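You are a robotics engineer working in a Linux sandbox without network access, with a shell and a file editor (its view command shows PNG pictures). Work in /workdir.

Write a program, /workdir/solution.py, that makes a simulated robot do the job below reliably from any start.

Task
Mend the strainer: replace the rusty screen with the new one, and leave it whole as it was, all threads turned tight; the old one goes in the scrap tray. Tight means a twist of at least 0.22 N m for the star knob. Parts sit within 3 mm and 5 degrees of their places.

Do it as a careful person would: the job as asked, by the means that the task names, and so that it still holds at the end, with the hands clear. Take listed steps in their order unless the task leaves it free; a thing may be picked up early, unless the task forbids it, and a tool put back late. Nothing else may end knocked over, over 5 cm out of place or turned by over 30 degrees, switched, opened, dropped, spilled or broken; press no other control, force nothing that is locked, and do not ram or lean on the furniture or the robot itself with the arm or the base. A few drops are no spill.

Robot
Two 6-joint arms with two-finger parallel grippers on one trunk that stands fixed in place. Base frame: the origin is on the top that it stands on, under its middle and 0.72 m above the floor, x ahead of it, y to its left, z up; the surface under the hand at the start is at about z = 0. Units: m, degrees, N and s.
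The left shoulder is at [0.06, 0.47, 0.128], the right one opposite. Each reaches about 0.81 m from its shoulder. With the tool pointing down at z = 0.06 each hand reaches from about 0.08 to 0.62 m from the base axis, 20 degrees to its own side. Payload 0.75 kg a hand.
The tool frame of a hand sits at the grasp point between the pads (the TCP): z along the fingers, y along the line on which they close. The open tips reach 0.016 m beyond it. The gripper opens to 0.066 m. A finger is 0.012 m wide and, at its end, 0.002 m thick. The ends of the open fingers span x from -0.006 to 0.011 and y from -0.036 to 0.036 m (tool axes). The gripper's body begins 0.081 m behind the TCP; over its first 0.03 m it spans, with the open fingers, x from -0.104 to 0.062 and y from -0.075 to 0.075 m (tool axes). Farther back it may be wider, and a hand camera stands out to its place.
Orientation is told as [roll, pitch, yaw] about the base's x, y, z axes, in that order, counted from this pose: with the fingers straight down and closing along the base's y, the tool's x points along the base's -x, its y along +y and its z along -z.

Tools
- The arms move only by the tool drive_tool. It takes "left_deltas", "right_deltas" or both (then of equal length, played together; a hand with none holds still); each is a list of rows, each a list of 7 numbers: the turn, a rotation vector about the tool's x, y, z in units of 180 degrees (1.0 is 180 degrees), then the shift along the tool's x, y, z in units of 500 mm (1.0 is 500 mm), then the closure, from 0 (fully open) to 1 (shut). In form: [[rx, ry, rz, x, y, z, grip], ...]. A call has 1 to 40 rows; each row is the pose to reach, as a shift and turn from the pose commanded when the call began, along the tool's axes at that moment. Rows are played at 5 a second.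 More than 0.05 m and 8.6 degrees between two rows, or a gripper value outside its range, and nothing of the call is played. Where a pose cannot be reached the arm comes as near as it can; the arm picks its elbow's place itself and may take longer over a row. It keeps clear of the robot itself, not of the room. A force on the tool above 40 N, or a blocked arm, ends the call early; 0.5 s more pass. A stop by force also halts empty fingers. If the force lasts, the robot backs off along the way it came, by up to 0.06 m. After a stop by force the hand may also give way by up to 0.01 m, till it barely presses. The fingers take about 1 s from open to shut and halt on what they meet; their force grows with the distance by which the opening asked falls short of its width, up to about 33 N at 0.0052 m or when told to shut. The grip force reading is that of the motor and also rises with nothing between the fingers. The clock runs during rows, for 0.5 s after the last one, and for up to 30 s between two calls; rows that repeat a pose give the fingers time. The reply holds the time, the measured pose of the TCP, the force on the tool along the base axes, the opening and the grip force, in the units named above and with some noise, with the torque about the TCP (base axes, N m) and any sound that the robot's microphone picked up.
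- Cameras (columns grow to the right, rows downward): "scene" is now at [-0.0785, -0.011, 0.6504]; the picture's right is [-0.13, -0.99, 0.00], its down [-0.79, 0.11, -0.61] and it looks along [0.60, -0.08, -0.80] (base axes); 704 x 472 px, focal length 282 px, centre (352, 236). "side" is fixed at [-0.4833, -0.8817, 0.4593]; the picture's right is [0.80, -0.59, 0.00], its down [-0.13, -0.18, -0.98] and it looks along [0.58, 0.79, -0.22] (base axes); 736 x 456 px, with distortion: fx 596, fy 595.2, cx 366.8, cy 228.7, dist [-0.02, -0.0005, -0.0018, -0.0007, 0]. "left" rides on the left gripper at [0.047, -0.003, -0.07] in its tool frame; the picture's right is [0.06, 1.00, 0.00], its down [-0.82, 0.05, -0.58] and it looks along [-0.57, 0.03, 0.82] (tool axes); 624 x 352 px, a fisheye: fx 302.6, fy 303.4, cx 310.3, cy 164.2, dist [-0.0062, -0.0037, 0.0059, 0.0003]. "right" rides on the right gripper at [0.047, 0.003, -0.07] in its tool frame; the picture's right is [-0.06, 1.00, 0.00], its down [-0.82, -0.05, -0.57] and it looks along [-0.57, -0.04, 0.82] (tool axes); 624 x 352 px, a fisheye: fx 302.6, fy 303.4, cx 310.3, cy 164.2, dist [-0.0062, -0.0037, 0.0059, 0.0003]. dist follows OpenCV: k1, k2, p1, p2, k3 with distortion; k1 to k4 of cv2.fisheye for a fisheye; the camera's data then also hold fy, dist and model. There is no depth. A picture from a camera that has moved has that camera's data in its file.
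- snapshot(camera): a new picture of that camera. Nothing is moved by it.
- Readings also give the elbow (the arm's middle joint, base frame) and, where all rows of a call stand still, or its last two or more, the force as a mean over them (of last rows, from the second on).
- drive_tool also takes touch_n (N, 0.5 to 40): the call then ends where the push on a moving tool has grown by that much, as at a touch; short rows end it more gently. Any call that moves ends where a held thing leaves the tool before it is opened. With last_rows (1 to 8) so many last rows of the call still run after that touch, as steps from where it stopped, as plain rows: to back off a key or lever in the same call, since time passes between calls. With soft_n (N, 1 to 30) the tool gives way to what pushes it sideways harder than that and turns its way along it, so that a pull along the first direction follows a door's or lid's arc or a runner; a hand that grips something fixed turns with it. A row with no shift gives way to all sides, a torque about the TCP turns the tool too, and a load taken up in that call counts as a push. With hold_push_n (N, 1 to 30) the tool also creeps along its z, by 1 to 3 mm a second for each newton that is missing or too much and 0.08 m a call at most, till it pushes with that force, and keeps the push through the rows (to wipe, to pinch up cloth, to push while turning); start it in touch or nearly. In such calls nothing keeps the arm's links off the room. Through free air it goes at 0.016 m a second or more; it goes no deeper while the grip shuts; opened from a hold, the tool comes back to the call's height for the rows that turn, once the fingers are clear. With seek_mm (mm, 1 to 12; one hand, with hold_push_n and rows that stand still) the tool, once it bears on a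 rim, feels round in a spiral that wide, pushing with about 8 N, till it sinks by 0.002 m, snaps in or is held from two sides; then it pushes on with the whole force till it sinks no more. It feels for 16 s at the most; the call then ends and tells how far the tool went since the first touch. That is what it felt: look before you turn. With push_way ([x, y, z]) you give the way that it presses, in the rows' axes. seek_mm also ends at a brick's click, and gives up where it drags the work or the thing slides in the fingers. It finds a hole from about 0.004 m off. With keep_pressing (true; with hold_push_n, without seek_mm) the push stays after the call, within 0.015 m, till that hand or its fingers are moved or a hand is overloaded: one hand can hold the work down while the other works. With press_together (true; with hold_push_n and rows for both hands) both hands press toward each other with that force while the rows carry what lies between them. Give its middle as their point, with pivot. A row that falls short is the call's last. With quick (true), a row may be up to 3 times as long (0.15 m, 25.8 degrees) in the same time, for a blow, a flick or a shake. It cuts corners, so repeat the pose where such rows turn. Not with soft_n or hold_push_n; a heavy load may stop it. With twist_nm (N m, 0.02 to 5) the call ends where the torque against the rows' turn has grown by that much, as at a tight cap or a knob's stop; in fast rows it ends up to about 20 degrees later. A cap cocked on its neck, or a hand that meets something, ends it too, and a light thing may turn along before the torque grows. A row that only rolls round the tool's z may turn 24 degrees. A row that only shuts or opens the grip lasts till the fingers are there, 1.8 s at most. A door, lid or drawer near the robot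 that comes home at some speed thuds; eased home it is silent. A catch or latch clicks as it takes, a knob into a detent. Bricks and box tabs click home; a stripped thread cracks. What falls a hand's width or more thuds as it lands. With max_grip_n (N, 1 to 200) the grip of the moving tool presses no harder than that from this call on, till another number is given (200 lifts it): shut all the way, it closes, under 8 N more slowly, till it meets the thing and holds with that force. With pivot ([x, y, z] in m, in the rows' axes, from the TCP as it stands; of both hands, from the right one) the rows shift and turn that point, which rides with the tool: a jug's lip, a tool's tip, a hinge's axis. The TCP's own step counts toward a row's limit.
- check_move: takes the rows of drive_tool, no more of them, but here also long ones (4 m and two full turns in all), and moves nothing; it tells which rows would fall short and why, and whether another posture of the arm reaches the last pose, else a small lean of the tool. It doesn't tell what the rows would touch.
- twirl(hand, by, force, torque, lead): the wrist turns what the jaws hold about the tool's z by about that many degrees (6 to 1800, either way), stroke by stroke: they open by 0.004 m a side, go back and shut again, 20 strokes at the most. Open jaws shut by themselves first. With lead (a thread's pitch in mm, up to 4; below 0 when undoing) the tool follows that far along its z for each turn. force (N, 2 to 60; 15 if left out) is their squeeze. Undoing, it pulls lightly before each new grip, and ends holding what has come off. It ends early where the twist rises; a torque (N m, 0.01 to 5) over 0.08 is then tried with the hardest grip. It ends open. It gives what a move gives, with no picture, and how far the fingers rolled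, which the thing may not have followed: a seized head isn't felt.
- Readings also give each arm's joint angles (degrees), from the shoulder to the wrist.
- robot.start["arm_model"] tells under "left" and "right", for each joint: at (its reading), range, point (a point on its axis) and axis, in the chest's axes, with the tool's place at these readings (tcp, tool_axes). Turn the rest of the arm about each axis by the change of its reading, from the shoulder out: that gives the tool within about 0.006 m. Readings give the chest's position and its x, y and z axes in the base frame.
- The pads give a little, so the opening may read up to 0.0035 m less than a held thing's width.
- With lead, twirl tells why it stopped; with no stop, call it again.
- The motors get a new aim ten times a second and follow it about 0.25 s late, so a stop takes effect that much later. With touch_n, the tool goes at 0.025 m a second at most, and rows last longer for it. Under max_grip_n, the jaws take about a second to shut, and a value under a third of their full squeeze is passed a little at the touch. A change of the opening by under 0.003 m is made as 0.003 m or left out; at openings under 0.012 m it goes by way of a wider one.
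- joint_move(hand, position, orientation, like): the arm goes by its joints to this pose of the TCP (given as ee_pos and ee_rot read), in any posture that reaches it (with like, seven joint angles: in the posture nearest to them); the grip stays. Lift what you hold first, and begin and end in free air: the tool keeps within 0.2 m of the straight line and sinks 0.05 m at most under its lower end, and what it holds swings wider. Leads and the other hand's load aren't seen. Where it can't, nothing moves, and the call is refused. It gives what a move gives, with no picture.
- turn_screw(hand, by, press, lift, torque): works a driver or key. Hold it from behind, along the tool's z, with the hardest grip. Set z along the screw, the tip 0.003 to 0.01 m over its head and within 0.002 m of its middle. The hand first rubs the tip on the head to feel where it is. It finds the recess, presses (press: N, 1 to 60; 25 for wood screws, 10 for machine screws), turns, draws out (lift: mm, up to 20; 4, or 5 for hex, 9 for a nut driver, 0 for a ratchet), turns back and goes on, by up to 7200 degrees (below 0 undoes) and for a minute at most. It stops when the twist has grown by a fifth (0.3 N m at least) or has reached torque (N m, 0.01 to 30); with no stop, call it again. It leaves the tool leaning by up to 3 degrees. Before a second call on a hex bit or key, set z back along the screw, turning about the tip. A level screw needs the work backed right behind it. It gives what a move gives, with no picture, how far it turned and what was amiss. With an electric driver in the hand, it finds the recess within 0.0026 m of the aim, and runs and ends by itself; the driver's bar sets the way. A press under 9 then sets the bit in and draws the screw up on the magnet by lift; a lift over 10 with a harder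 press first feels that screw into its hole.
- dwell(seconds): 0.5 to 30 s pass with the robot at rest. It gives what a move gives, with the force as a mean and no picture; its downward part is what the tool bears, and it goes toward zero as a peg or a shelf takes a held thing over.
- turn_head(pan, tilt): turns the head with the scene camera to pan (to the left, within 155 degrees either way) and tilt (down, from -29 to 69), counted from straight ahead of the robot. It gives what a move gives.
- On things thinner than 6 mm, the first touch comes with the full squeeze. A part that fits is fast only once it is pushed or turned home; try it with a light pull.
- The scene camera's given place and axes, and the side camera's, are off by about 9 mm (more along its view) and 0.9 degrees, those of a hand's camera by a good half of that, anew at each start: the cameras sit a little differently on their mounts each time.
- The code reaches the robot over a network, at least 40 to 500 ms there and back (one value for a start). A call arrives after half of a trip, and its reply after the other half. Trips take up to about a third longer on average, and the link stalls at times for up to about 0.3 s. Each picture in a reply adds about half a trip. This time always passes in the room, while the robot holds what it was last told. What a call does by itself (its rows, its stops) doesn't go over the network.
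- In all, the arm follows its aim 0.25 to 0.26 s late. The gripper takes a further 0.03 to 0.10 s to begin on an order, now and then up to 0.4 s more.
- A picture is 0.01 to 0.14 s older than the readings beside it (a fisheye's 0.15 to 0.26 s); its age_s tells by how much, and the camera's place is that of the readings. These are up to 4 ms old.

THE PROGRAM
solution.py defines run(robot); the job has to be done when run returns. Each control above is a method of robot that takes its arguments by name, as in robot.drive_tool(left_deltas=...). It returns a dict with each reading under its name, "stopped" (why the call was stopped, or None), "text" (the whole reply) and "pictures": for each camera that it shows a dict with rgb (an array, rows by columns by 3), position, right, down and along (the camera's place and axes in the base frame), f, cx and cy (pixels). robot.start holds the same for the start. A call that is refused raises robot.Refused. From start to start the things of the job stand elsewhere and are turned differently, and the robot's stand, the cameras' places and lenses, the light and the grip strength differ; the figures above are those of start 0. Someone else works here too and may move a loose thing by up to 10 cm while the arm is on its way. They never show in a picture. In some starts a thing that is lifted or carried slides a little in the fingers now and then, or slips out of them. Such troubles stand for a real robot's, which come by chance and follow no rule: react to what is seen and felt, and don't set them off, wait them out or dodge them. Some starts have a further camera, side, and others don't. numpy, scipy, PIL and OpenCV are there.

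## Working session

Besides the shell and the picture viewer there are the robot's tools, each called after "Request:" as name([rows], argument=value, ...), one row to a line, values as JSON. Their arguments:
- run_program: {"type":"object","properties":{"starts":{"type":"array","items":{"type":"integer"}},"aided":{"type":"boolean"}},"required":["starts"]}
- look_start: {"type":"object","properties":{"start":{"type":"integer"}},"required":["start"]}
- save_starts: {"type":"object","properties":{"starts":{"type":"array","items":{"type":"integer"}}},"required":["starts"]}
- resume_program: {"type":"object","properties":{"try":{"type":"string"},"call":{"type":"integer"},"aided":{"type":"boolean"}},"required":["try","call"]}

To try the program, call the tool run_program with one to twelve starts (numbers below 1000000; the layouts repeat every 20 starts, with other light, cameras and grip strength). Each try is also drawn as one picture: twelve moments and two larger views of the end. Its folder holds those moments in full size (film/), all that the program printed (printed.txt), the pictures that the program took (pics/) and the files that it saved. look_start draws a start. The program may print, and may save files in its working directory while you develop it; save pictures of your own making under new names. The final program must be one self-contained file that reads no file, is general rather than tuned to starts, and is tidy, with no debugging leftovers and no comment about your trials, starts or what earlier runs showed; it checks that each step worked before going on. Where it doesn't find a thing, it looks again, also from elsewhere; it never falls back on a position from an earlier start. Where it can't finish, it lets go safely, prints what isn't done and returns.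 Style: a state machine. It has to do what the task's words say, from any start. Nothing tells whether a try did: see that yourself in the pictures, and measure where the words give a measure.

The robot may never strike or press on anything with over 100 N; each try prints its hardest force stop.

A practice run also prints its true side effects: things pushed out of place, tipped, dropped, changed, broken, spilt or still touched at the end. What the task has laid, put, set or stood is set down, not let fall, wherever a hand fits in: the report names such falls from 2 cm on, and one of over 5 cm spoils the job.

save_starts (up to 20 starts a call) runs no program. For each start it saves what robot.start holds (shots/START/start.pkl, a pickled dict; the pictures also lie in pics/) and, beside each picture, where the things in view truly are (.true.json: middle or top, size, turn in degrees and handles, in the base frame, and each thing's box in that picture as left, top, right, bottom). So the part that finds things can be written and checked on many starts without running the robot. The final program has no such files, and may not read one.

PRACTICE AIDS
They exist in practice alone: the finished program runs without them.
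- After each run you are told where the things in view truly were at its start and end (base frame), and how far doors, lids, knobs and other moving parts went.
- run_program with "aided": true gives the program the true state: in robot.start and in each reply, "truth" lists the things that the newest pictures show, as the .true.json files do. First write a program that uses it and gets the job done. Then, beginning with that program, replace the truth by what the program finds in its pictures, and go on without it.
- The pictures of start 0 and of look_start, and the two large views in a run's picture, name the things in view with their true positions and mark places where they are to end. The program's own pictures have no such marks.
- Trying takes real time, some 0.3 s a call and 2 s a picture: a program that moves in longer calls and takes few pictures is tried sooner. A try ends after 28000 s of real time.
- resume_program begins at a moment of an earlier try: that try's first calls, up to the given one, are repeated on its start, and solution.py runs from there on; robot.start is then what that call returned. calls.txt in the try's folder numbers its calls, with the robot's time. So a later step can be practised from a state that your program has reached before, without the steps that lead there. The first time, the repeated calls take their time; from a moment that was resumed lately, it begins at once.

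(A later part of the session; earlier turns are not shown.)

```bash
cd /workdir && cp -r src dev/src_058 && cat src/g_hand.py
```

```text
# ---------------------------------------------------------------- handling

FINGERTIP = 0.016
CLUTTER_HEIGHT = 0.08
THINNEST = 0.01
LIGHT_PULL = 19.0
LEVERS = np.array([0.4, 0.4, 0.35, 0.2, 0.2, 0.1])
SLIDING = sigmas([0.3, 1.0, 0.3], [0.6, 0.2, 5])


class Hand(Arm):
    """An arm that knows the bench and what it holds."""

    def __init__(self, robot, side, bench):
        super().__init__(robot, side)
        self.bench, self.held, self.grip, self.parked = bench, None, EYE, False
        self.chance = np.random.default_rng(0)

    @property
    def shoulder(self):
        return apply(self.base(self.errors), self.chain.pivots[0])

    @property
    def load(self):
        return placed(self.held.hull, self.tool @ self.grip) if self.held else []

    def look(self):
        view = self.picture()
        self.sight(view, self.bench.landmarks(), self.bench.surroundings() + self.load)
        return view

    # -- getting about

    def riders(self, width=None):
        """Points on the hand and its load; on the hand alone where an opening is given."""
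        if width is not None or self.held is None:
            return hand_points(width or self.width)
        return np.vstack([hand_points(self.width), apply(self.grip, self.held.points)])

    def hang(self, where):
        """How far the hand and its load reach down below the tool in a pose."""
        return where[2, 3] - apply(where, self.riders())[:, 2].min()

    def room(self, path, *without, width=None):
        """How near the hand, its load and the forearm come to anything along a path, or the palm to the table."""
        base, riders, hand, forearm = self.nudge @ self.base(self.errors), self.riders(width), [], []
        for joints in path:
            tool, pivots, _ = self.chain.forward(joints + self.errors[:6])
            hand.append(apply(base @ tool, riders))
            forearm.append(apply(base, np.linspace(pivots[2], pivots[4], 8)[2:]))
        return min(self.bench.clearance(np.vstack(hand), *without).min(), np.array(hand)[:, :len(PALM), 2].min(),
                   self.bench.clearance(np.vstack(forearm), *without).min() - 0.035)

    def drawn_in(self, target, height):
        """The joints for a pose raised to a height; drawn toward the shoulder and straightened as the reach needs."""
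        inward = (self.shoulder - target[:3, 3]) * [1, 1, 0]
        for where in [target] + [above(target[:3, 3], heading(target))] * int(lean(target) < 174):
            for share in np.arange(0, 0.3, 0.02):
                joints = self.posture(shift(*(share * inward)) @ raised(where, height - target[2, 3]))
                if joints is not None:
                    return joints
        return None

    def crossing(self, target, goal, margin):
        """The lowest free way up, across and down to a pose with these joints, or None."""
        start, needed = self.tool, min(margin, self.room([self.joints]), self.room([goal])) - 2 * MM
        lowest = max(start[2, 3], target[2, 3])
        if norm((target - start)[:2, 3]) > 0.02:
            lowest = max(lowest, CLUTTER_HEIGHT + max(self.hang(start), self.hang(target)))
        over_strainer = [pose(where[:3, :3], [0.02, 0, 0]) for where in (start, target)]
        for height in np.arange(lowest, max(0.37, lowest + MM), 0.02):
            for via in ([], over_strainer):
                corners = [self.drawn_in(where, height) for where in (start, *via, target)]
                if all(corner is not None for corner in corners):
                    path = self.subdivided([self.joints, *corners, goal])
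                    if self.room(path) >= needed:
                        return path
        return None

    def detour(self, goal, margin):
        """A way to these joints that is grown at random from both ends, gaining room and height; or None."""
        def measure(joints):
            tool = self.model_tool(joints, self.errors)
            return tool[:3, 3], self.room([joints]), tool[2, 3] - self.hang(tool)

        def free(joints):
            point, room, height = measure(joints)
            return (room + 2 * MM > min(margin, *(r + 0.05 * norm(point - p) for p, r, _ in ends)) and
                    height + 2 * MM > min(CLUTTER_HEIGHT, *(h + 0.7 * norm((point - p)[:2]) for p, _, h in ends)))

        def steps(start, aim):
            return np.linspace(start, aim, int(norm((aim - start) * LEVERS) / 0.012) + 2)[1:]

        def grow(tree, aim):
            branch = min(tree, key=lambda branch: norm((branch[-1] - aim) * LEVERS))
            for joints in itertools.takewhile(free, steps(branch[-1], aim)):
                branch = branch + [joints]
                tree.append(branch)
            return branch

        ends, trees = [measure(self.joints), measure(goal)], [[[self.joints]], [[goal]]]
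        for side in [0, 1] * 150:
            swing = self.chance.normal(0, np.radians([20, 15, 25, 5, 12, 70])) * self.chance.uniform(0.15, 1)
            swing[4] -= swing[1] + swing[2]
            near = trees[side][self.chance.integers(len(trees[side]))][-1]
            branch = grow(trees[side], np.clip(near + swing, *EASY_JOINTS))
            other = grow(trees[1 - side], branch[-1])
            if np.allclose(branch[-1], other[-1]):
                way, corners = (branch + other[::-1])[::-1 if side else 1], [self.joints]
                while len(way) > 1:
                    shortcuts = (i for i in range(len(way) - 1, 1, -3) if all(map(free, steps(way[0], way[i]))))
                    way = way[next(shortcuts, 1):]
                    corners.append(way[0])
                return self.subdivided(corners)
        return None

    def route(self, target, margin):
        """A way to a pose that keeps clear of everything, or None."""
        goal = self.posture(target)
        return None if goal is None else (self.crossing(target, goal, margin) or self.crossing(target, goal, margin / 2)
                                          or self.detour(goal, margin * 0.7))

    def subdivided(self, corners):
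        path = []
        for a, b in zip(corners, corners[1:]):
            length = norm((self.chain.forward(a)[0] - self.chain.forward(b)[0])[:3, 3])
            count = int(np.ceil(max(length / 0.025, np.degrees(np.abs(b - a).max()) / 7, 1)))
            path += list(np.linspace(a, b, count + 1)[1:]) + [b] * int(length > 0.02)
        return path

    def try_to_go(self, targets, margin=0.02):
        """Travel to the first of these poses to which there is a way. Gives that pose, or None."""
        for target in itertools.islice(targets, 8):
            path = self.route(target, margin)
            if path is not None:
                self.parked = False
                self.travel(path)
                self.nudge = EYE
                return target
        return None

    def go(self, targets, margin=0.02):
        target = self.try_to_go(targets, margin)
        if target is None:
            raise Trouble(f"the {self.side} hand finds no free way")
        return target

    def ranked(self, targets, lift=0.0, least_room=0.004, without=(), width=None):
        """Those poses that the hand can take and rise from; the roomy and near ones first."""
        choices = []
        for target in targets:
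            path = [self.posture(target)] + ([self.posture(raised(target, lift))] if lift else [])
            if all(joints is not None for joints in path):
                room = self.room(path, *without, width=width)
                if room > least_room:
                    strain = np.maximum(0, np.abs(path[0][2:]) - np.radians([145, 30, 110, 125])).sum()
                    effort = abs(path[0][5] - self.joints[5]) + 4 * strain
                    choices.append((effort - 300 * min(room - least_room, 0.016), target))
        return [target for _, target in sorted(choices, key=itemgetter(0))]

    def viewpoints(self, point, radius):
        """Yields groups of poses from which the camera has a free view of what lies round a point, the best first."""
        def sees(tool):
            eye = apply(tool @ self.mount, np.zeros(3))
            distance = norm(point - eye)
            return cast(self.bench.scene(), eye, (point - eye)[None] / distance)[0][0] > distance - radius

        for aside, back in ((0.04, 0), (0.06, 0.04), (0, 0), (0.08, 0.08), (0, 0.05), (0.1, 0.12)):
            tools = [above(point, yaw) @ shift(aside, 0, -0.05 - 1.5 * radius - back) for yaw in range(0, 360, 30)]
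            yield self.ranked(filter(sees, tools), least_room=0.02)

    def views_of(self, point, radius, count):
        """Views of a point from up to so many sides; from worse places only where there would not be two."""
        views, yaws = [], []
        self.set_opening(OPEN_WIDTH)
        for apart in (75, 25):
            for tools in self.viewpoints(point, radius):
                while len(views) < count:
                    reached = self.try_to_go(tool for tool in tools
                                             if all(abs(wrap(heading(tool) - yaw)) > apart for yaw in yaws))
                    if reached is None:
                        break
                    views.append(self.look())
                    yaws.append(heading(reached))
                if len(views) >= min(count, 2):
                    return views
        return views

    def rest_pose(self):
        return self.base_guess @ above((0.2, 0.36 if self.side == "left" else -0.36, 0.33), 0)

    def park(self):
        if self.parked:
            return
        if self.bench.overview is None:
            corners = [self.drawn_in(self.tool, max(self.tool[2, 3], 0.33)), self.posture(self.rest_pose())]
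            self.travel(self.subdivided([self.joints] + [joints for joints in corners if joints is not None]))
        else:
            self.go([self.rest_pose()])
        self.parked = True

    def learn_errors(self):
        """Look at the strainer from several sides, until the arm knows where it truly is."""
        rolls = []
        while len(self.sightings) < 4:
            if self.closure:
                self.set_opening(OPEN_WIDTH)
            depth, margin = (0.2, 0.045) if len(self.sightings) < 2 else (0.15, 0.025)
            choices = []
            for yaw, further in itertools.product(range(0, 360, 20), (0, 0.05, 0.1, 0.15)):
                ahead = 0.03 + 0.045 * abs(np.sin(np.radians(yaw))) + further
                for tool in self.ranked([above((0, 0, 0.04), yaw) @ shift(ahead, 0, -depth)], least_room=margin):
                    roll = self.posture(tool)[5]
                    novelty = min([abs(roll - other) for other in rolls] + [1.2])
                    choices.append((novelty - 4 * further - 0.1 * abs(roll - self.joints[5]), tool))
            if len(rolls) == 8 or not choices:
                raise Trouble(f"the {self.side} hand cannot make out the strainer")
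            self.go([tool for _, tool in sorted(choices, key=lambda choice: -choice[0])], margin)
            self.look()
            rolls.append(self.joints[5])

    # -- holding

    def squeeze(self, part):
        self.set_opening(0)
        least = part.width - 3.5 * MM if lean(part.place) < 20 else THINNEST
        if not least < self.width < 2 * part.radius + 3.5 * MM:
            raise Trouble(f"the fingers missed the {part.name}")

    def still_holds(self):
        if self.held and self.width < THINNEST:
            self.held.last_seen, self.held = self.tool[:3, 3], None
        return self.held is not None

    def check_hold(self):
        part = self.held
        if not self.still_holds():
            raise Trouble(f"the {part.name} has slipped out")

    def regauge(self):
        """Find how far the held part has slid in the fingers. False where it does not look as it should."""
        part, view = self.held, self.look()
        tool = view.camera @ inv(self.mount)
        slides = np.arange(-6, 18, 0.5)[:, None] * MM * tool[:3, 2]
        scores = likeness(view, view.slopes(1.2), placed(part.marks, tool @ self.grip), slides)
        start = shift(*slides[scores.argmax()]) @ tool
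        fit = fit_part([view], part.marks, start, self.bench.scene(), SLIDING, (4, 3, 2, 2), offset=self.grip)
        if not fit.good:
            return False
        self.grip = inv(tool) @ fit.where @ self.grip
        return True

    def sink(self, target, stride):
        """Go down to a pose, pushing only lightly if something is in the way. Gives the height left."""
        aim = target
        for _ in range(2):
            if not self.follow(self.plan([aim], stride)):
                raise self.halt()
            left = self.off(target)[2]
            if left < 1.5 * MM:
                break
            aim = raised(target, -min(left, 3 * MM))
        return left

    def rise(self, height, stride=0.008):
        tool = self.tool
        self.move(above(tool[:3, 3] + [0, 0, height], heading(tool)) if lean(tool) > 177 else raised(tool, height),
                  stride=stride)

    def back_off(self, height, most):
        """Rise straight toward a height, as far as the reach allows."""
        for rise in np.arange(min(height - self.tool[2, 3], most), 0, -0.01):
            if self.posture(raised(self.tool, rise)) is not None:
                return self.rise(rise)

    def grasps(self, part, place, suits=None):
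        """The poses that the hand can take to grip a part as nearly from its top as there is room for.

        suits(hand, grip) tells whether the part's pose in the tool frame will do for what is to come.
        """
        slant = partial(part.slant, place)
        for _, grasps in itertools.groupby(sorted(part.grasps(place), key=slant), slant):
            tools = self.ranked(grasps, part.entry + 0.025, 0.001, self.bench.seated() if part.seated else [part],
                                part.opening)
            tools = [tool for tool in part.as_taken(tools, place)[:6] if not suits or suits(self, inv(tool) @ place)]
            if tools:
                return tools
        return []

    def rough_grasps(self, part):
        """Poses that get hold of a part somehow where there is little room. They may brush against loose things."""
        others = [thing for thing in self.bench.things if thing is not part]
        tools = self.ranked(part.grasps(part.place, rough=True), 0.015, 0, others, part.opening)
        return self.ranked(tools, 0.03, -0.012, [part], part.opening)

    def reach_for(self, part, grasp):
        """Bring the open fingers down round a part."""
        over = apply(part.place, part.points)[:, 2].max() + FINGERTIP + 0.014 - grasp[2, 3]
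        self.set_opening(part.opening)
        self.go([raised(grasp, over)])
        view = self.look()
        if part.foot(part.place)[2] < ALOFT:
            found = self.bench.track(view, part)
            if found is None:
                raise Trouble(f"the {part.name} is not where it was")
            part.place, grasp = found, found @ inv(part.place) @ grasp
        self.settle(raised(grasp, over), 0.8 * MM)
        if self.sink(grasp, 0.006) > 4 * MM:
            raise Trouble(f"the fingers do not get down beside the {part.name}")

    def pick_up(self, part, grasp):
        self.reach_for(part, grasp)
        self.squeeze(part)
        if not part.seated:
            across = (self.tool[:3, 3] - part.foot(part.place)) @ self.tool[:3, 1] * self.tool[:3, 1] * [1, 1, 0]
            part.place = shift(*across) @ part.place
        if part.stands:
            fit = fit_part([self.picture()], part.marks, part.place, self.bench.scene(part), ON_A_LEVEL, (8, 4, 2, 2))
            if not fit.good:
                raise Trouble(f"the {part.name} does not look right in the fingers")
            part.place = fit.where
        self.lift(part)

    def lift(self, part):
        self.held, self.grip = part, inv(self.tool) @ part.place
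        if part.seated and not isinstance(part, Knob):
            part.yaw_taken = heading(self.tool)
        foot = part.foot(part.place)[2]
        height = part.seat[2, 3] + part.entry + 0.022 - foot if foot > ALOFT else 0.02
        part.place, part.seated = None, False
        self.rise(max(height, 0.006), 0.005)
        self.check_hold()

    def let_go(self):
        """Open the fingers and rise clear of the part, which stays where it is."""
        part, self.held = self.held, None
        part.place = self.tool @ self.grip
        self.set_opening(part.opening)
        self.rise(apply(part.place, part.points)[:, 2].max() + FINGERTIP + 0.025 - self.tool[2, 3])

    def landings(self, part, grip, spots):
        """Tool poses that set a held part down on one of these spots, in the most upright rest that they can.

        A part that cannot be stood up at once is laid so that the next grip gets nearer to its top.
        """
        def leads_on(place):
            return any(part.slant(place, tool) < max(rest - 30, 45) for tool in self.grasps(part, place)[:1])

        def touching_down(tilt):
            tool = above(np.zeros(3), 90) @ turn(hinge, tilt)
            return shift(*-part.foot(tool @ grip)) @ tool

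        hinge, sideways = ("x", -grip[1, 2]) if abs(grip[1, 2]) > 0.7 else ("y", grip[0, 2])
        slant = np.degrees(np.arctan2(sideways, -grip[2, 2]))
        for rest, slack in itertools.product(part.rests, range(0, part.rights_itself + 1, 10)):
            tilt = slant - np.copysign(rest, slant)
            level = touching_down(tilt - np.copysign(slack, tilt))
            at_rest = inv(level) @ touching_down(tilt) @ grip
            if slack <= abs(tilt) and apply(level, hand_points(part.opening))[:, 2].min() > 0:
                for spot in spots:
                    tools = self.ranked([where @ level for where in part.turned(spot)], 0.07, 0.012, (), part.opening)
                    yield from itertools.islice(
                        (tool for tool in tools if rest in part.good_rests or leads_on(tool @ at_rest)), 1)

    def can_land(self, part, grip, spots):
        return any(True for _ in self.landings(part, grip, spots))

    def has_room_for(self, part):
        spots = self.bench.free_spots(part, self.shoulder, self.shoulder)
        return self.can_land(part, inv(above((0, 0, part.grip_height), 90)), spots)

    def hover(self, spots, height):
        """Bring the held part over the first of these spots that the hand can get to. Gives the pose for landing."""
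        over = self.go(raised(tool, height) for tool in self.landings(self.held, self.grip, spots))
        self.settle(over, 2 * MM)
        self.check_hold()
        place = raised(over @ self.grip, -height)
        if lean(place) < 20:
            self.regauge()
        return place @ inv(self.grip)

    def put_down(self, landing):
        self.follow(self.plan([raised(landing, -2.5 * MM)], 0.004))
        self.check_hold()
        self.let_go()

    def put_aside(self, next_hand):
        self.put_down(self.hover(self.bench.free_spots(self.held, self.shoulder, next_hand.shoulder), 0.02))

    # -- fitting

    def seatings(self, part, grip, seat):
        """Tool poses that hold a part in its seat."""
        tools = [where @ inv(grip) for where in part.turned(seat)]
        lift = part.seat[2, 3] + part.entry + 0.025 - seat[2, 3]
        return part.as_taken(self.ranked(tools, lift, -0.002, self.bench.seated(), part.opening), seat)

    def insert(self, seat):
        """Lower the held part into its seat, feeling round for it where it does not go in at once."""
        entry = self.held.seat[2, 3] + self.held.entry - seat[2, 3]
        over = self.go(raised(tool, entry + 0.022) for tool in self.seatings(self.held, self.grip, seat))
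        self.lower_into(raised(over, -entry - 0.022) @ self.grip, entry)

    def lower_into(self, seat, entry):
        part = self.held
        for dx, dy in [(0, 0), (0, 0), (1, 0), (-1, 0), (0, 1), (0, -1)]:
            self.check_hold()
            if not self.regauge():
                raise Trouble(f"the {part.name} has shifted in the fingers")
            target = shift(dx * MM, dy * MM) @ seat @ inv(self.grip)
            self.settle(raised(target, entry + 0.004), 0.3 * MM, self.grip)
            entered = entry < 0.01 or self.sink(raised(target, entry - 0.008), 0.002) < 4 * MM
            if entered:
                self.follow(self.plan([raised(target, -2 * MM)], 0.002))
                self.check_hold()
                if self.off(seat @ inv(self.grip))[2] > 2.5 * MM:
                    self.regauge()
                if self.off(seat @ inv(self.grip))[2] < 3 * MM:
                    return
            self.move(raised(seat @ inv(self.grip), entry + 0.012), stride=0.005)
        raise Trouble(f"the {part.name} does not go into its seat")

    # -- turning

    def sweep(self, point):
        """The lowest and highest yaw between which the hand is free to roll over a point."""
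        joints = self.posture(above(point, heading(self.tool)))
        if joints is None:
            joints = self.posture(above(point, heading(self.tool) + 180))
        if joints is None:
            raise Trouble(f"the {self.side} hand cannot reach the knob")
        middle = np.r_[joints[:5], 0]
        way = np.sign(self.chain.forward(middle)[2][5, 2])
        rolls = np.arange(-165, 166, 5)
        free = [self.room([np.r_[joints[:5], way * np.radians(roll)]], *self.bench.seated(), width=0.05) > 0.015
                for roll in rolls]
        runs = [list(run) for is_free, run in itertools.groupby(zip(rolls, free), lambda pair: pair[1]) if is_free]
        run = max(runs, key=len, default=[])
        if len(run) < 28:
            raise Trouble("there is no room to turn the knob")
        yaw = heading(self.model_tool(middle, self.errors))
        return yaw + run[0][0], yaw + run[-1][0]

    def tug(self):
        """Pull lightly at what the fingers hold. True where it stays fast; the pull is then taken off again."""
        start, command = self.tool, self.command
        moved = self.follow(self.plan([raised(start, 0.006)], 0.003))
        for _ in range(8):
            if not moved or self.force[2] < -LIGHT_PULL:
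                break
            if self.off(start)[2] > 0.008:
                return False
            moved = self.nudge_by([shift(z=-0.003)])
        self.drive([command])
        return True

    def tighten(self, twist):
        """Turn on in small steps until a twist is there, the fingers slip or the turn is used up. Gives the most."""
        twists, most = [], 0.0
        while most < twist and len(twists) < 40 and abs(self.commanded[5]) < np.radians(168):
            self.nudge_by([turn("z", 2.5)] * 3)
            twists.append(self.twist)
            most = max(most, sum(twists[-2:]) / 2)
            if twists[-1] < most - 0.25:
                break
        return most

    def wind_back(self, degrees):
        self.set_opening(0.05)
        self.nudge_by(rolled(degrees, 22))

    def centre_on(self, target):
        for _ in range(3):
            if norm(self.off(target) * [1, 1, 0.5]) > 1.2 * MM:
                self.move(target)


def rolled(degrees, step):
    """Steps that roll the tool anticlockwise, as seen from above."""
    count = int(np.ceil(abs(degrees) / step))
    return [turn("z", -degrees * i / count) for i in range(1, count + 1)]
```

```bash
cd /workdir && cat src/a_geometry.py src/b_solids.py src/c_parts.py
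```

```text
import copy
import enum
import itertools
from functools import partial
from operator import itemgetter

import cv2
import numpy as np
from numpy.linalg import inv, norm
from scipy.spatial.transform import Rotation

# ---------------------------------------------------------------- poses

MM = 0.001
EYE = np.eye(4)
POINTING_DOWN = np.diag([-1.0, 1.0, -1.0])


def pose(rotation, position):
    matrix = np.eye(4)
    matrix[:3, :3], matrix[:3, 3] = rotation, position
    return matrix


def shift(x=0.0, y=0.0, z=0.0):
    return pose(np.eye(3), [x, y, z])


def turn(axis, degrees):
    return pose(Rotation.from_euler(axis, degrees, degrees=True).as_matrix(), np.zeros(3))


def from_vector(vector):
    """The pose of a rotation vector followed by a position."""
    return pose(Rotation.from_rotvec(vector[:3]).as_matrix(), vector[3:])


def to_vector(matrix):
    return np.r_[Rotation.from_matrix(matrix[:3, :3]).as_rotvec(), matrix[:3, 3]]


def from_axes(axes, position):
    u, _, vt = np.linalg.svd(np.array(axes, float).T)
    return pose(u @ vt, position)


def apply(matrix, points):
    return np.asarray(points) @ matrix[:3, :3].T + matrix[:3, 3]


def above(position, yaw):
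    """A tool pose with the fingers straight down."""
    return shift(*position) @ turn("z", yaw) @ pose(POINTING_DOWN, np.zeros(3))


def raised(matrix, height):
    return shift(z=height) @ matrix


def heading(matrix):
    """The yaw of a part or a tool in degrees, read from its y axis."""
    return np.degrees(np.arctan2(-matrix[0, 1], matrix[1, 1]))


def lean(matrix):
    """The angle in degrees between a pose's z axis and straight up."""
    return np.degrees(np.arccos(np.clip(matrix[2, 2], -1, 1)))


def wrap(angle, period=360.0):
    return (angle + period / 2) % period - period / 2


def between(start, end, share):
    swing = Rotation.from_matrix(start[:3, :3].T @ end[:3, :3]).as_rotvec()
    return pose(start[:3, :3] @ Rotation.from_rotvec(swing * share).as_matrix(),
                start[:3, 3] + share * (end[:3, 3] - start[:3, 3]))


def lattice(xs, ys, zs=(0.0,)):
    return np.stack(np.meshgrid(xs, ys, zs), -1).reshape(-1, 3)


def disc(radius, step):
    """Level offsets on a square grid within a radius."""
    axis = np.arange(-int(radius / step), int(radius / step) + 1) * step
    grid = lattice(axis, axis)
    return grid[norm(grid, axis=1) <= radius + 1e-9]


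def sigmas(degrees, millimetres):
    return np.r_[np.radians(np.broadcast_to(degrees, 3)), np.broadcast_to(millimetres, 3) * MM]


def jacobian(function, size):
    base = function(np.zeros(size))
    return base, np.stack([(function(step) - base) / 1e-6 for step in 1e-6 * np.eye(size)], -1)


# ---------------------------------------------------------------- solids

# How a surface looks. METAL may be lighter or darker than GREY. No edge next to a VAGUE surface is used.
GREY, BLUE, WARM, RUST, DARK, BLACK, BRIGHT, METAL, VAGUE = range(9)


def line(start, end, count):
    """Points along a segment, and its direction at each."""
    start, end = np.asarray(start, float), np.asarray(end, float)
    share = (np.arange(count)[:, None] + 0.5) / max(count, 1)
    return start + share * (end - start), np.tile((end - start) / norm(end - start), (count, 1))


def joined(pieces):
    return tuple(np.concatenate(column) for column in zip(*pieces))


class Prism:
    """A convex outline (anticlockwise, mm) drawn out along z."""

    def __init__(self, outline, low, high, look, place=EYE, spacing=5):
        self.look, self.place = look, place
        corners, low, high = np.asarray(outline) * MM, low * MM, high * MM
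        following = np.roll(corners, -1, 0)
        outward = (following - corners)[:, ::-1] * [1, -1] / norm(following - corners, axis=1, keepdims=True)
        self.normals = np.vstack([np.c_[outward, np.zeros(len(corners))], [0, 0, 1], [0, 0, -1]])
        self.offsets = np.r_[(outward * corners).sum(1), high, -low]
        ends = [pair for a, b in zip(corners, following) for pair in (
            ([*a, low], [*b, low]), ([*a, high], [*b, high]), ([*a, low], [*a, high]))]
        self.samples = joined([line(a, b, int(norm(np.subtract(a, b)) / (spacing * MM) + 0.7)) for a, b in ends])

    def edges(self, eye):
        return self.samples

    def distance(self, points):
        return (points @ self.normals.T - self.offsets).max(1)

    def hit(self, eye, rays):
        slope = rays @ self.normals.T
        reach = (self.offsets - self.normals @ eye) / np.where(slope == 0, 1e-15, slope)
        near, far = np.where(slope < 0, reach, 0).max(1), np.where(slope >= 0, reach, np.inf).min(1)
        return np.where(near < far, near, np.inf)


class Tube:
    """A cylinder along z (mm), hollow where it has a bore."""

    def __init__(self, radius, low, high, look, place=EYE, bore=0.0, density=32):
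        self.radius, self.low, self.high, self.bore = radius * MM, low * MM, high * MM, bore * MM
        self.look, self.place, self.density = look, place, density
        angle = (np.arange(density) + 0.5) * 2 * np.pi / density
        circle = np.c_[np.cos(angle), np.sin(angle), 0 * angle]
        self.rims = [(circle * r + [0, 0, z], np.cross([0, 0, 1], circle))
                     for r in (self.radius, self.bore) if r for z in (self.low, self.high)]

    def edges(self, eye):
        spread = np.arccos(self.radius / max(self.radius, norm(eye[:2])))
        flanks = [self.radius * np.array([np.cos(angle), np.sin(angle)])
                  for angle in np.arctan2(eye[1], eye[0]) + np.array([-spread, spread])]
        return joined(self.rims + [line([*xy, self.low], [*xy, self.high], max(2, self.density // 4))
                                   for xy in flanks])

    def distance(self, points):
        across = norm(points[:, :2], axis=1)
        outside = np.c_[np.maximum(across - self.radius, self.bore - across if self.bore else -np.inf),
                        np.maximum(points[:, 2] - self.high, self.low - points[:, 2])]
        return norm(np.maximum(outside, 0), axis=1) + np.minimum(outside.max(1), 0)

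    def hit(self, eye, rays):
        a, b = (rays[:, :2] ** 2).sum(1) + 1e-15, rays[:, :2] @ eye[:2]

        def span(radius):
            root = np.sqrt(np.maximum(b * b - a * (eye[:2] @ eye[:2] - radius ** 2), 0))
            return (-b - root) / a, (-b + root) / a

        rise = np.where(rays[:, 2] == 0, 1e-15, rays[:, 2])
        low, high = (self.low - eye[2]) / rise, (self.high - eye[2]) / rise
        enter, leave = span(self.radius)
        near = np.maximum(np.maximum(np.minimum(low, high), enter), 0)
        far = np.minimum(np.maximum(low, high), leave)
        if self.bore:
            enter, leave = span(self.bore)
            near = np.where((near > enter) & (near < leave), leave, near)
        return np.where(near < far, near, np.inf)


def rectangle(x, y, y_low=None):
    y_low = -y if y_low is None else y_low
    return [(-x, y_low), (x, y_low), (x, y), (-x, y)]


def hexagon(radius):
    return [(radius * np.cos(angle), radius * np.sin(angle)) for angle in np.arange(6) * np.pi / 3]


def placed(solids, where=EYE):
    return [(solid, where @ solid.place) for solid in solids]


def cast(scene, eye, rays):
    """The distance to, and the look of, what each ray meets first."""
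    depth, look = np.full(len(rays), np.inf), np.full(len(rays), GREY)
    for solid, where in scene:
        reach = solid.hit((eye - where[:3, 3]) @ where[:3, :3], rays @ where[:3, :3])
        look[reach < depth] = solid.look
        depth = np.minimum(depth, reach)
    return depth, look


def edge_samples(scene, eye):
    pieces = []
    for solid, where in scene:
        points, directions = solid.edges((eye - where[:3, 3]) @ where[:3, :3])
        pieces.append((apply(where, points), directions @ where[:3, :3].T))
    return joined(pieces)


# ---------------------------------------------------------------- the strainer and its parts

STUD_Y = 0.056


def strainer_body():
    solids = [Prism(rectangle(44.2, 58.9), 0.5, 10.3, BLUE), Tube(25, 10, 45, BLUE, density=4),
              Tube(39.7, 44.7, 62.4, BLUE, bore=34, density=72), Tube(35, 44.7, 55, BLUE, density=4),
              Tube(31.5, 55, 56.5, VAGUE, density=4)]
    for side in (turn("z", 0), turn("z", 180)):
        pipe = side @ shift(z=0.0302) @ turn("x", -90)
        solids += [Prism(hexagon(7.15), 10.3, 13.9, GREY, side @ shift(x, 0.048), 4) for x in (-0.0338, 0.0338)]
        solids += [Tube(18.15, 20, 62, BLUE, pipe), Tube(13.5, 62, 112, GREY, pipe),
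                   Prism(hexagon(20.85), 85.15, 104.6, WARM, pipe, 4),
                   Prism(rectangle(10.9, 67, 36), 43, 54.8, BLUE, side),
                   Tube(8.5, 54.8, 121, VAGUE, side @ shift(y=STUD_Y), density=4)]
    return solids


def star_knob():
    lobes = [Tube(5.1, 8, 23, DARK, turn("z", angle) @ shift(0.0128), density=12) for angle in range(0, 360, 60)]
    return lobes + [Tube(15, 8, 23, DARK, density=24), Tube(6.35, 22, 23.05, WARM, density=20),
                    Tube(10, 0.05, 9, DARK, density=16), Tube(4.1, 0, 1, BLACK, density=16)]


def bar_holes(z):
    return [Tube(4.6, z - 0.05, z + 0.05, DARK, shift(y=y), density=20) for y in (-STUD_Y, STUD_Y)]


def robot_foot():
    """The head's pole and the bases of the arms, in the base frame."""
    solids = [Tube(50, 0, 52, VAGUE, density=12), Tube(38, 50, 105, VAGUE, density=12),
              Tube(20, 0, 520, VAGUE, shift(z=0.1) @ turn("y", -17), density=12)]
    for shoulder in (shift(0.06, -0.47), shift(0.06, 0.47)):
        solids += [Tube(115, 0, 25, VAGUE, shoulder, density=12), Tube(75, 0, 180, VAGUE, shoulder, density=12),
                   Prism(rectangle(100, 55), 0, 85, VAGUE, shoulder @ shift(-0.1), 20)]
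    return solids


def palm_points():
    """Points on the edges and the front faces of the gripper's body and camera, in the tool frame."""
    blocks = [(30, 75, 0, -81), (83, 35, -21, -81), (25, 25, 50, -58)]
    solids = [Prism(rectangle(x, y), -125, z, VAGUE, shift(middle * MM), 20) for x, y, middle, z in blocks]
    faces = [lattice(np.linspace(middle - x, middle + x, x // 5), np.linspace(-y, y, y // 5), [z]) * MM
             for x, y, middle, z in blocks]
    return np.vstack([edge_samples(placed(solids + [Tube(45, -230, -125, VAGUE, density=12)]), np.ones(3))[0]] + faces)


BODY = strainer_body()
KNOB_RING = [Tube(6.35, 10, 23.1, WARM), Tube(12, 0, 23.05, GREY, density=4)]
KNOB = star_knob()
KNOB_HULL = [Tube(10.5, 0, 8, VAGUE, density=12), Tube(17, 8, 22.9, VAGUE, density=12)]
BAR = [Prism([(12.5, 68), (9, 72), (-9, 72), (-12.5, 68), (-12.5, -68), (-9, -72), (9, -72), (12.5, -68)],
             13.9, 14, METAL), *bar_holes(14)]
BAR_ON_EDGE = [Prism(rectangle(0.1, 70), 0, 14, METAL, shift(0.0124)), Prism(rectangle(12.3, 69.9), 0.01, 13.99, GREY),
               *bar_holes(0), *bar_holes(14)]
BAR_HULL = [Prism(rectangle(12.7, 72.2), 0, 14.2, VAGUE, spacing=12)]
COVER = [Tube(31.9, 9, 10, WARM, density=48), Tube(30.2, 0, 9, WARM, density=48),
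         Tube(23.2, 10, 35.3, WARM, density=40), Tube(21.9, 35, 37, WARM, density=40)]
COVER_HULL = [Tube(32.2, 0, 10.3, VAGUE, density=16), Tube(23.5, 10, 37, VAGUE, density=12)]
NEW_SCREEN = [Tube(17.7, 66.9, 67, BRIGHT, bore=15.5, density=48), Tube(17.6, 0, 66.9, GREY, bore=15.6, density=4),
              Tube(15.6, 25, 66.9, DARK, bore=15.5, density=4)]
NEW_SCREEN_LYING = [Tube(17.6, 0, 67, METAL)]
NEW_SCREEN_UPSIDE_DOWN = [Tube(16.6, 0, 0.1, BRIGHT, density=48), Tube(17.5, 1, 67, GREY, density=4)]
RUSTY_SCREEN = [Tube(17.6, 66.9, 67, WARM, bore=15.5), Tube(17.5, 0, 66.9, RUST)]
RUSTY_SCREEN_FALLEN = [Tube(17.5, 0, 67, RUST)]
SCREEN_HULL = [Tube(17.8, 0, 67, VAGUE, density=12)]
TRAY = [Prism(rectangle(65, 75), 0, 30, WARM, spacing=10)]
TRAY_HULL = [Prism(rectangle(x, y + 1, y - 7), 0, 31, VAGUE, turn("z", yaw), 20)
             for x, y, yaw in ((66, 75, 0), (76, 65, 90), (66, 75, 180), (76, 65, 270))]
TRAY_FLOOR = 0.004
LEAFLET = [Prism([(-96.5, 0), (-96, 0), (55.5, 265), (55, 265)], -210, 210, BRIGHT, turn("x", 90), 12)]
LEAFLET_HULL = [Prism([(-96.5, 0), (96.5, 0), (55, 265)], -210, 210, VAGUE, turn("x", 90), 12)]
TABLE_STARTS = -0.04
ROBOT_FOOT = robot_foot()
PALM = palm_points()


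def hand_points(width):
    """Points on the outside of the gripper, in the tool frame."""
    sections = [[(x, y, z) for x in xs for y in (0, thickness)] for xs, thickness, z in (
        ((-2, 9), 2.5, 16), ((-12, 16), 18, -18), ((-27, 28), 42, -58))]
    finger = np.vstack([np.linspace(a, b, 4).reshape(-1, 3) for a, b in zip(sections, sections[1:])]) * MM
    return np.vstack([PALM] + [(finger + [0, width / 2, 0]) * [1, side, 1] for side in (-1, 1)])


def finger_edges(width):
    """Points on the fingers' outline in the tool frame, with directions that keep the finger on one side."""
    pieces = []
    for side in (-1, 1):
        near, far, root, corner, back = (np.array([x, side * (width / 2 / MM + y), z]) * MM for x, y, z in (
            (4.87, 0, 16), (-1.19, 0, 16), (-15.51, 3.92, -25), (8.68, 2.08, 16), (13.99, 13.2, -10)))
        for a, b, count in ((back, corner, 16), (near, far, 8), (far, root, 24)):
            points, directions = line(a + (b - a) / 10, b - (b - a) / 10, count)
            pieces.append((points, directions * side))
    return joined(pieces)
```

```bash
cd /workdir && cat src/d_vision.py
```

```text
# ---------------------------------------------------------------- pictures

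HUE_OF_LOOK = np.array([0, 0.3, -0.45, -0.45, 0, 0, 0, 0, 0])
LIGHT_OF_LOOK = np.array([0, 0, 0, -1, -1, -2, 1, 0, 0])


class View:
    """A picture with its lens and its camera's pose."""

    def __init__(self, picture, camera):
        self.camera, self.rgb = camera, picture["rgb"]
        self.focal = np.array([picture["f"], picture.get("fy", picture["f"])])
        self.centre = np.array([picture["cx"], picture["cy"]])
        self.fisheye = np.r_[picture["dist"][::-1], 1] if picture.get("model") == "fisheye" else None
        self.blocked = np.zeros(self.rgb.shape[:2], np.uint8)
        image = cv2.GaussianBlur(self.rgb.astype(np.float32), (0, 0), 0.6) + 3
        lit = image[::4, ::4].reshape(-1, 3)
        lit = lit[(lit[:, 1] >= np.percentile(lit[:, 1], 45)) & (lit[:, 2] >= 0.85 * lit[:, 0])]
        self.image = image / np.median(lit / lit[:, 1:2], axis=0).astype(np.float32)

    def project(self, points, camera=None):
        camera = self.camera if camera is None else camera
        local = (np.asarray(points) - camera[:3, 3]) @ camera[:3, :3]
        if self.fisheye is None:
            return self.centre + self.focal * local[..., :2] / np.maximum(local[..., 2:], 1e-3)
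        radius = norm(local[..., :2], axis=-1, keepdims=True) + 1e-12
        angle = np.arctan2(radius, local[..., 2:])
        return self.centre + self.focal * local[..., :2] / radius * angle * np.polyval(self.fisheye, angle ** 2)

    def rays(self, pixels):
        flat = (np.asarray(pixels, float) - self.centre) / self.focal
        radius = norm(flat, axis=-1, keepdims=True) + 1e-12
        angle = np.arctan(radius)
        if self.fisheye is not None:
            for _ in range(5):
                angle = radius / np.polyval(self.fisheye, angle ** 2)
        return np.concatenate([flat / radius * np.sin(angle), np.cos(angle)], -1) @ self.camera[:3, :3].T

    def at_height(self, pixels, height):
        rays, eye = self.rays(pixels), self.camera[:3, 3]
        return eye + rays * (height - eye[2]) / np.minimum(rays[..., 2:], -1e-3)

    def shows(self, pixels, margin=4):
        rows, columns = self.blocked.shape
        inside = ((pixels > margin) & (pixels < np.array([columns, rows]) - 1 - margin)).all(-1)
        index = np.where(inside[..., None], pixels, 0).round().astype(int)
        return inside & (self.blocked[index[..., 1], index[..., 0]] == 0)

    def sample(self, pixels):
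        pixels = pixels.astype(np.float32)
        return cv2.remap(self.image, pixels[..., 0], pixels[..., 1], cv2.INTER_LINEAR,
                         borderMode=cv2.BORDER_REPLICATE)

    def block_fingers(self, tool, width):
        for side in (-1, 1):
            for hull in ([(-1.5, 0, 16.3), (9, 0, 16.3), (9, 2.3, 16.3), (-27, 7, -58), (16, 18, -18), (16, 0, -18)],
                         [(-27, 7, -58), (16, 0, -18), (24, 0, -45), (28, 45, -30), (-20, 80, -60), (18, 45, -15)]):
                corners = np.array([(x, side * (width / 2 / MM + y), z) for x, y, z in hull]) * MM
                dense = np.vstack([line(a, b, 8)[0] for i, a in enumerate(corners) for b in corners[:i]] + [corners])
                pixels = self.project(apply(tool, dense)).round().astype(np.int32)
                cv2.fillConvexPoly(self.blocked, cv2.convexHull(pixels), 1)
        self.blocked = cv2.dilate(self.blocked, np.ones((7, 7), np.uint8))

    def normals(self, points, directions):
        pixels = self.project(points)
        along = self.project(points + 1e-4 * directions) - pixels
        return pixels, along[:, ::-1] * [-1, 1] / (norm(along, axis=1, keepdims=True) + 1e-12)

    def outline(self, target, scene, room=2.0, only_shown=True):
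        """The target's edge points that can be seen between two different looks, each some pixels wide."""
        eye, scene = self.camera[:3, 3], target + scene
        points, directions = edge_samples(target, eye)
        keep = np.flatnonzero(self.shows(self.project(points)) | (not only_shown))
        distance = norm(points[keep] - eye, axis=1)
        keep = keep[cast(scene, eye, (points[keep] - eye) / distance[:, None])[0] > distance - MM]
        points = points[keep]
        pixels, normals = self.normals(points, directions[keep])
        probes = pixels + np.array([-room, -0.15, 0.15, room])[:, None, None] * normals
        a, b, c, d = cast(scene, eye, self.rays(probes.reshape(-1, 2)))[1].reshape(4, -1)
        keep = (a == b) & (c == d) & (b != c) & (b != VAGUE) & (c != VAGUE)
        return points[keep], pixels[keep], normals[keep], b[keep], c[keep]

    def find_edges(self, pixels, normals, before, after, reach):
        """How far along each normal the look turns from before to after, and where it does at all."""
        side = 4
        steps, rows = np.arange(-reach - 2, reach + 2.01, 0.5), np.arange(len(pixels))
        colour = self.sample(pixels[:, None] + steps[:, None] * normals[:, None])
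        light, hue = colour[..., 0] + colour[..., 2], hue_of(colour)
        first, second = HUE_OF_LOOK[before][:, None], HUE_OF_LOOK[after][:, None]
        by_hue, brighter = first != second, np.sign(LIGHT_OF_LOOK[after] - LIGHT_OF_LOOK[before])[:, None]
        signal = np.where(by_hue, (hue - first) / np.where(by_hue, second - first, 1), np.log(light))
        low, high = signal[:, :-2 * side], signal[:, 2 * side:]
        rising = np.where(by_hue, 1, np.where(brighter == 0, np.sign(high - low), brighter))
        misfit = (0.7 * np.maximum(0, low - 0.3) + 0.7 * np.maximum(0, 0.6 - high)
                  + np.maximum(0, -0.4 - low) * (first == 0) + np.maximum(0, high - 1.4) * (second == 0))
        score = np.where(by_hue, np.minimum(high, 1.2) - np.maximum(low, -0.2) - misfit,
                         np.minimum((high - low) * rising, 1))
        steep = np.minimum((signal[:, side + 1:1 - side] - signal[:, side - 1:-1 - side]) * rising, 0.6)
        best = np.argmax(score + 0.5 * steep - 0.25 * np.abs(steps[side:-side]) / reach, axis=1)
        window = rows[:, None], best[:, None] + np.arange(2 * side + 1)
        hue, light = hue[window], light[window]
        ends = light[:, [0, -1]]
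        half_hue = (hue[:, [0, -1]] * ends).sum(1, keepdims=True) / ends.sum(1, keepdims=True)
        level = np.where(by_hue, (hue - half_hue) * np.sign(second - first),
                         (light - ends.mean(1, keepdims=True)) * rising[rows, best][:, None])
        crossing = (level[:, :-1] <= 0) & (level[:, 1:] > 0)
        at = np.argmax(crossing * (10 - np.abs(np.arange(2 * side) - side + 0.5)), axis=1)
        found = crossing[rows, at] & (score[rows, best] > np.where(by_hue[:, 0], 0.3, 0.12))
        share = level[rows, at] / np.where(found, level[rows, at] - level[rows, at + 1], 1)
        return steps[best + at] + 0.5 * share, found

    def hide(self, scene, margin=5):
        """A copy of this view with the solids blocked out."""
        view = copy.copy(self)
        mask = np.zeros_like(self.blocked)
        for piece in scene:
            points = edge_samples([piece], self.camera[:3, 3])[0]
            ahead = points[(points - self.camera[:3, 3]) @ self.camera[:3, 2] > 0.01]
            if len(ahead) > 2:
                cv2.fillConvexPoly(mask, cv2.convexHull(self.project(ahead).round().astype(np.int32)), 1)
        view.blocked = self.blocked | cv2.dilate(mask, np.ones((margin, margin), np.uint8))
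        return view

    def slopes(self, blur):
        """The directions in which light and hue rise; of length 1 at a clear edge and 0 on plain ground."""
        fields = []
        for channel in (np.log(self.image[..., 0] + self.image[..., 2]), hue_of(self.image)):
            slope = np.dstack(np.gradient(cv2.GaussianBlur(channel, (0, 0), blur))[::-1])
            fields.append(slope / np.hypot(norm(slope, axis=2, keepdims=True), 0.035 / blur))
        return (np.dstack(fields) * (self.blocked == 0)[..., None]).astype(np.float32)


def hue_of(colour):
    """Blue against warm, whatever the shading."""
    return (colour[..., 2] - colour[..., 0]) / (colour[..., 2] + colour[..., 0])


class Fit:
    """A pose fitted to edges: what the edges tell of it, and how many of them agree."""

    def __init__(self, where, information=None, agreeing=0, expected=0):
        self.where, self.information = where, np.zeros((6, 6)) if information is None else information
        self.agreeing, self.share = agreeing, agreeing / max(expected, 1)
        self.good = agreeing >= 9 and self.share > 0.45


def fit_pose(start, edges_at, moved, spread, reaches, prior=None):
    """Fit a pose to the edges in pictures.

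    edges_at(pose) gives each view with its outline; moved(view, pose, points, step) gives the pixels
    to which a small step of the pose takes the outline's points. The prior holds with that spread.
    """
    where, prior, result = start, start if prior is None else prior, Fit(start)
    stiffness = np.diag(1 / spread ** 2)
    for reach in reaches:
        rows = [(*view.find_edges(pixels, normals, before, after, reach),
                 jacobian(lambda step: (moved(view, where, points, step) * normals).sum(1), 6)[1])
                for view, (points, pixels, normals, before, after) in edges_at(where) if len(points) >= 6]
        if not rows:
            return Fit(where)
        (offsets, found, slopes), step, scale = joined(rows), np.zeros(6), reach / 2
        for _ in range(3):
            weights = found / (1 + ((offsets - slopes @ step) / scale) ** 2) / max(0.5, reach / 4) ** 2
            information = slopes.T @ (slopes * weights[:, None])
            step = np.linalg.solve(information + stiffness,
                                   slopes.T @ (weights * offsets) + stiffness @ to_vector(inv(where) @ prior))
            scale = max(0.4, scale * 0.6)
        where = where @ from_vector(step)
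        result = Fit(where, information, int((found & (np.abs(offsets - slopes @ step) < 0.8)).sum()), len(found))
    return result


def camera_moved(view, camera, points, step):
    return view.project(points, camera @ from_vector(step))


def part_moved(view, where, points, step):
    return view.project(apply(where @ from_vector(step) @ inv(where), points))


def fit_camera(view, target, scene, spread, reaches, prior=None):
    def edges_at(camera):
        view.camera = camera
        return [(view, view.outline(target, scene))]

    fit = fit_pose(view.camera, edges_at, camera_moved, spread, reaches, prior)
    view.camera = fit.where
    return fit


def fit_part(views, solids, start, scene, spread, reaches, offset=EYE):
    def edges_at(where):
        return [(view, view.outline(placed(solids, where @ offset), scene)) for view in views]

    return fit_pose(start, edges_at, part_moved, spread, reaches)


def fit_mount(view, width, told):
    """The hand camera's pose in the tool frame, from the outline of the fingers."""
    points, directions = finger_edges(width)

    def edges_at(mount):
        view.camera = mount
        return [(view, (points, *view.normals(points, directions),
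                        np.full(len(points), DARK), np.full(len(points), GREY)))]

    guesses = lattice(range(-11, 12), range(-11, 12), range(-22, 23, 2)) * MM
    view.camera = told
    normals = view.normals(points, directions)[1]
    pixels = view.project(points[::2] - (guesses @ told[:3, :3].T)[:, None])
    inside, outside = (view.sample(pixels + s * normals[::2]).max(2) for s in (-3, 3))
    table = np.percentile(view.image[..., 1], 75)
    start = told @ shift(*guesses[np.argmax(np.clip((outside - inside) / table, -0.1, 0.4).mean(1))])
    return fit_pose(start, edges_at, camera_moved, sigmas(0.5, 6), (6, 4, 3, 2, 2), told)


def likeness(view, field, target, shifts, scene=()):
    """How well the target's outline follows the picture's slopes after each of these shifts, up to 1."""
    points, _, normals, before, after = view.outline(target, list(scene), 0.3, bool(scene))
    if len(points) < 12:
        return np.zeros(len(shifts))
    keep = slice(None, None, 1 + len(points) // 120)
    points, normals, before, after = points[keep], normals[keep], before[keep], after[keep]
    pixels = view.project(points + shifts[:, None]).astype(np.float32)
    seen = cv2.remap(field, pixels[..., 0], pixels[..., 1], cv2.INTER_LINEAR)
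    bluer = np.sign(HUE_OF_LOOK[after] - HUE_OF_LOOK[before])
    sign = np.where(bluer != 0, bluer, np.sign(LIGHT_OF_LOOK[after] - LIGHT_OF_LOOK[before]))
    slope = np.where(bluer[:, None] != 0, seen[..., 2:], seen[..., :2])
    across = slope[..., 0] * normals[:, 0] + slope[..., 1] * normals[:, 1]
    along = slope[..., 0] * normals[:, 1] - slope[..., 1] * normals[:, 0]
    return (np.where(sign == 0, np.abs(across), across * sign) - 0.5 * np.abs(along)).mean(1)


def search(views, looks, postures, centre, radius, blur):
    """Slide a thing about on a level round a centre; looks(pose) gives its solids. Views may disagree a little.

    Gives the likeness and the pose of the best matches, the best first.
    """
    fields, matches = [view.slopes(blur) for view in views], []
    distance = norm(views[0].camera[:3, 3] - centre)
    tile, step = min(0.2 * distance, 2 * radius), 1.2 * blur * distance / views[0].focal[0]
    axis = np.arange(-tile / 2, (tile + step) / 2, step)
    shifts = lattice(axis, axis)
    slack = np.ones([1 + 2 * round(2 * MM / step) * (len(views) > 1)] * 2, np.uint8)
    for middle in centre + disc(radius + 0.35 * tile, tile):
        if views[0].shows(views[0].project(middle + disc(tile, tile / 2)), 0).any():
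            for posture in postures:
                where = shift(*middle) @ posture
                scores = [likeness(view, field, looks(where), shifts).reshape(len(axis), -1)
                          for view, field in zip(views, fields)]
                scores = np.mean([0.8 * cv2.dilate(score, slack) + 0.2 * score for score in scores], axis=0)
                matches.append((scores.max(), shift(*shifts[scores.argmax()]) @ where))
    return sorted(matches, key=lambda match: -match[0])


def hue_match(view, scene, search):
    """The shift in pixels at which the scene's blue and warm surfaces best match the picture, and how well."""
    rows, columns = view.blocked.shape
    grid = np.stack(np.meshgrid(np.arange(1.5, columns - 2, 4), np.arange(1.5, rows - 2, 4)), -1)
    look = cast(scene, view.camera[:3, 3], view.rays(grid.reshape(-1, 2)))[1].reshape(grid.shape[:2])
    model = np.sign(HUE_OF_LOOK[look]).astype(np.float32)
    hue = hue_of(view.image)
    seen = (np.clip((hue - 0.12) / 0.1, 0, 1) - np.clip((-hue - 0.2) / 0.15, 0, 1)) * (view.blocked == 0)
    seen = cv2.resize(seen.astype(np.float32), model.shape[::-1], interpolation=cv2.INTER_AREA)
    pad = search // 4
    score = cv2.matchTemplate(cv2.copyMakeBorder(seen, pad, pad, pad, pad, cv2.BORDER_CONSTANT), model, cv2.TM_CCORR)
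    _, best, _, at = cv2.minMaxLoc(score)
    return 4.0 * (np.array(at) - pad), best / max(1.0, np.abs(model).sum())


def aim_roughly(view, scene, landmark, search):
    """Turn a view's camera so that the scene falls roughly where the picture has it."""
    pixel = view.project(landmark)
    expected, seen = view.rays(pixel), view.rays(pixel + hue_match(view, scene, search)[0])
    view.camera = pose(Rotation.from_rotvec(np.cross(seen, expected)).as_matrix() @ view.camera[:3, :3],
                       view.camera[:3, 3])
```

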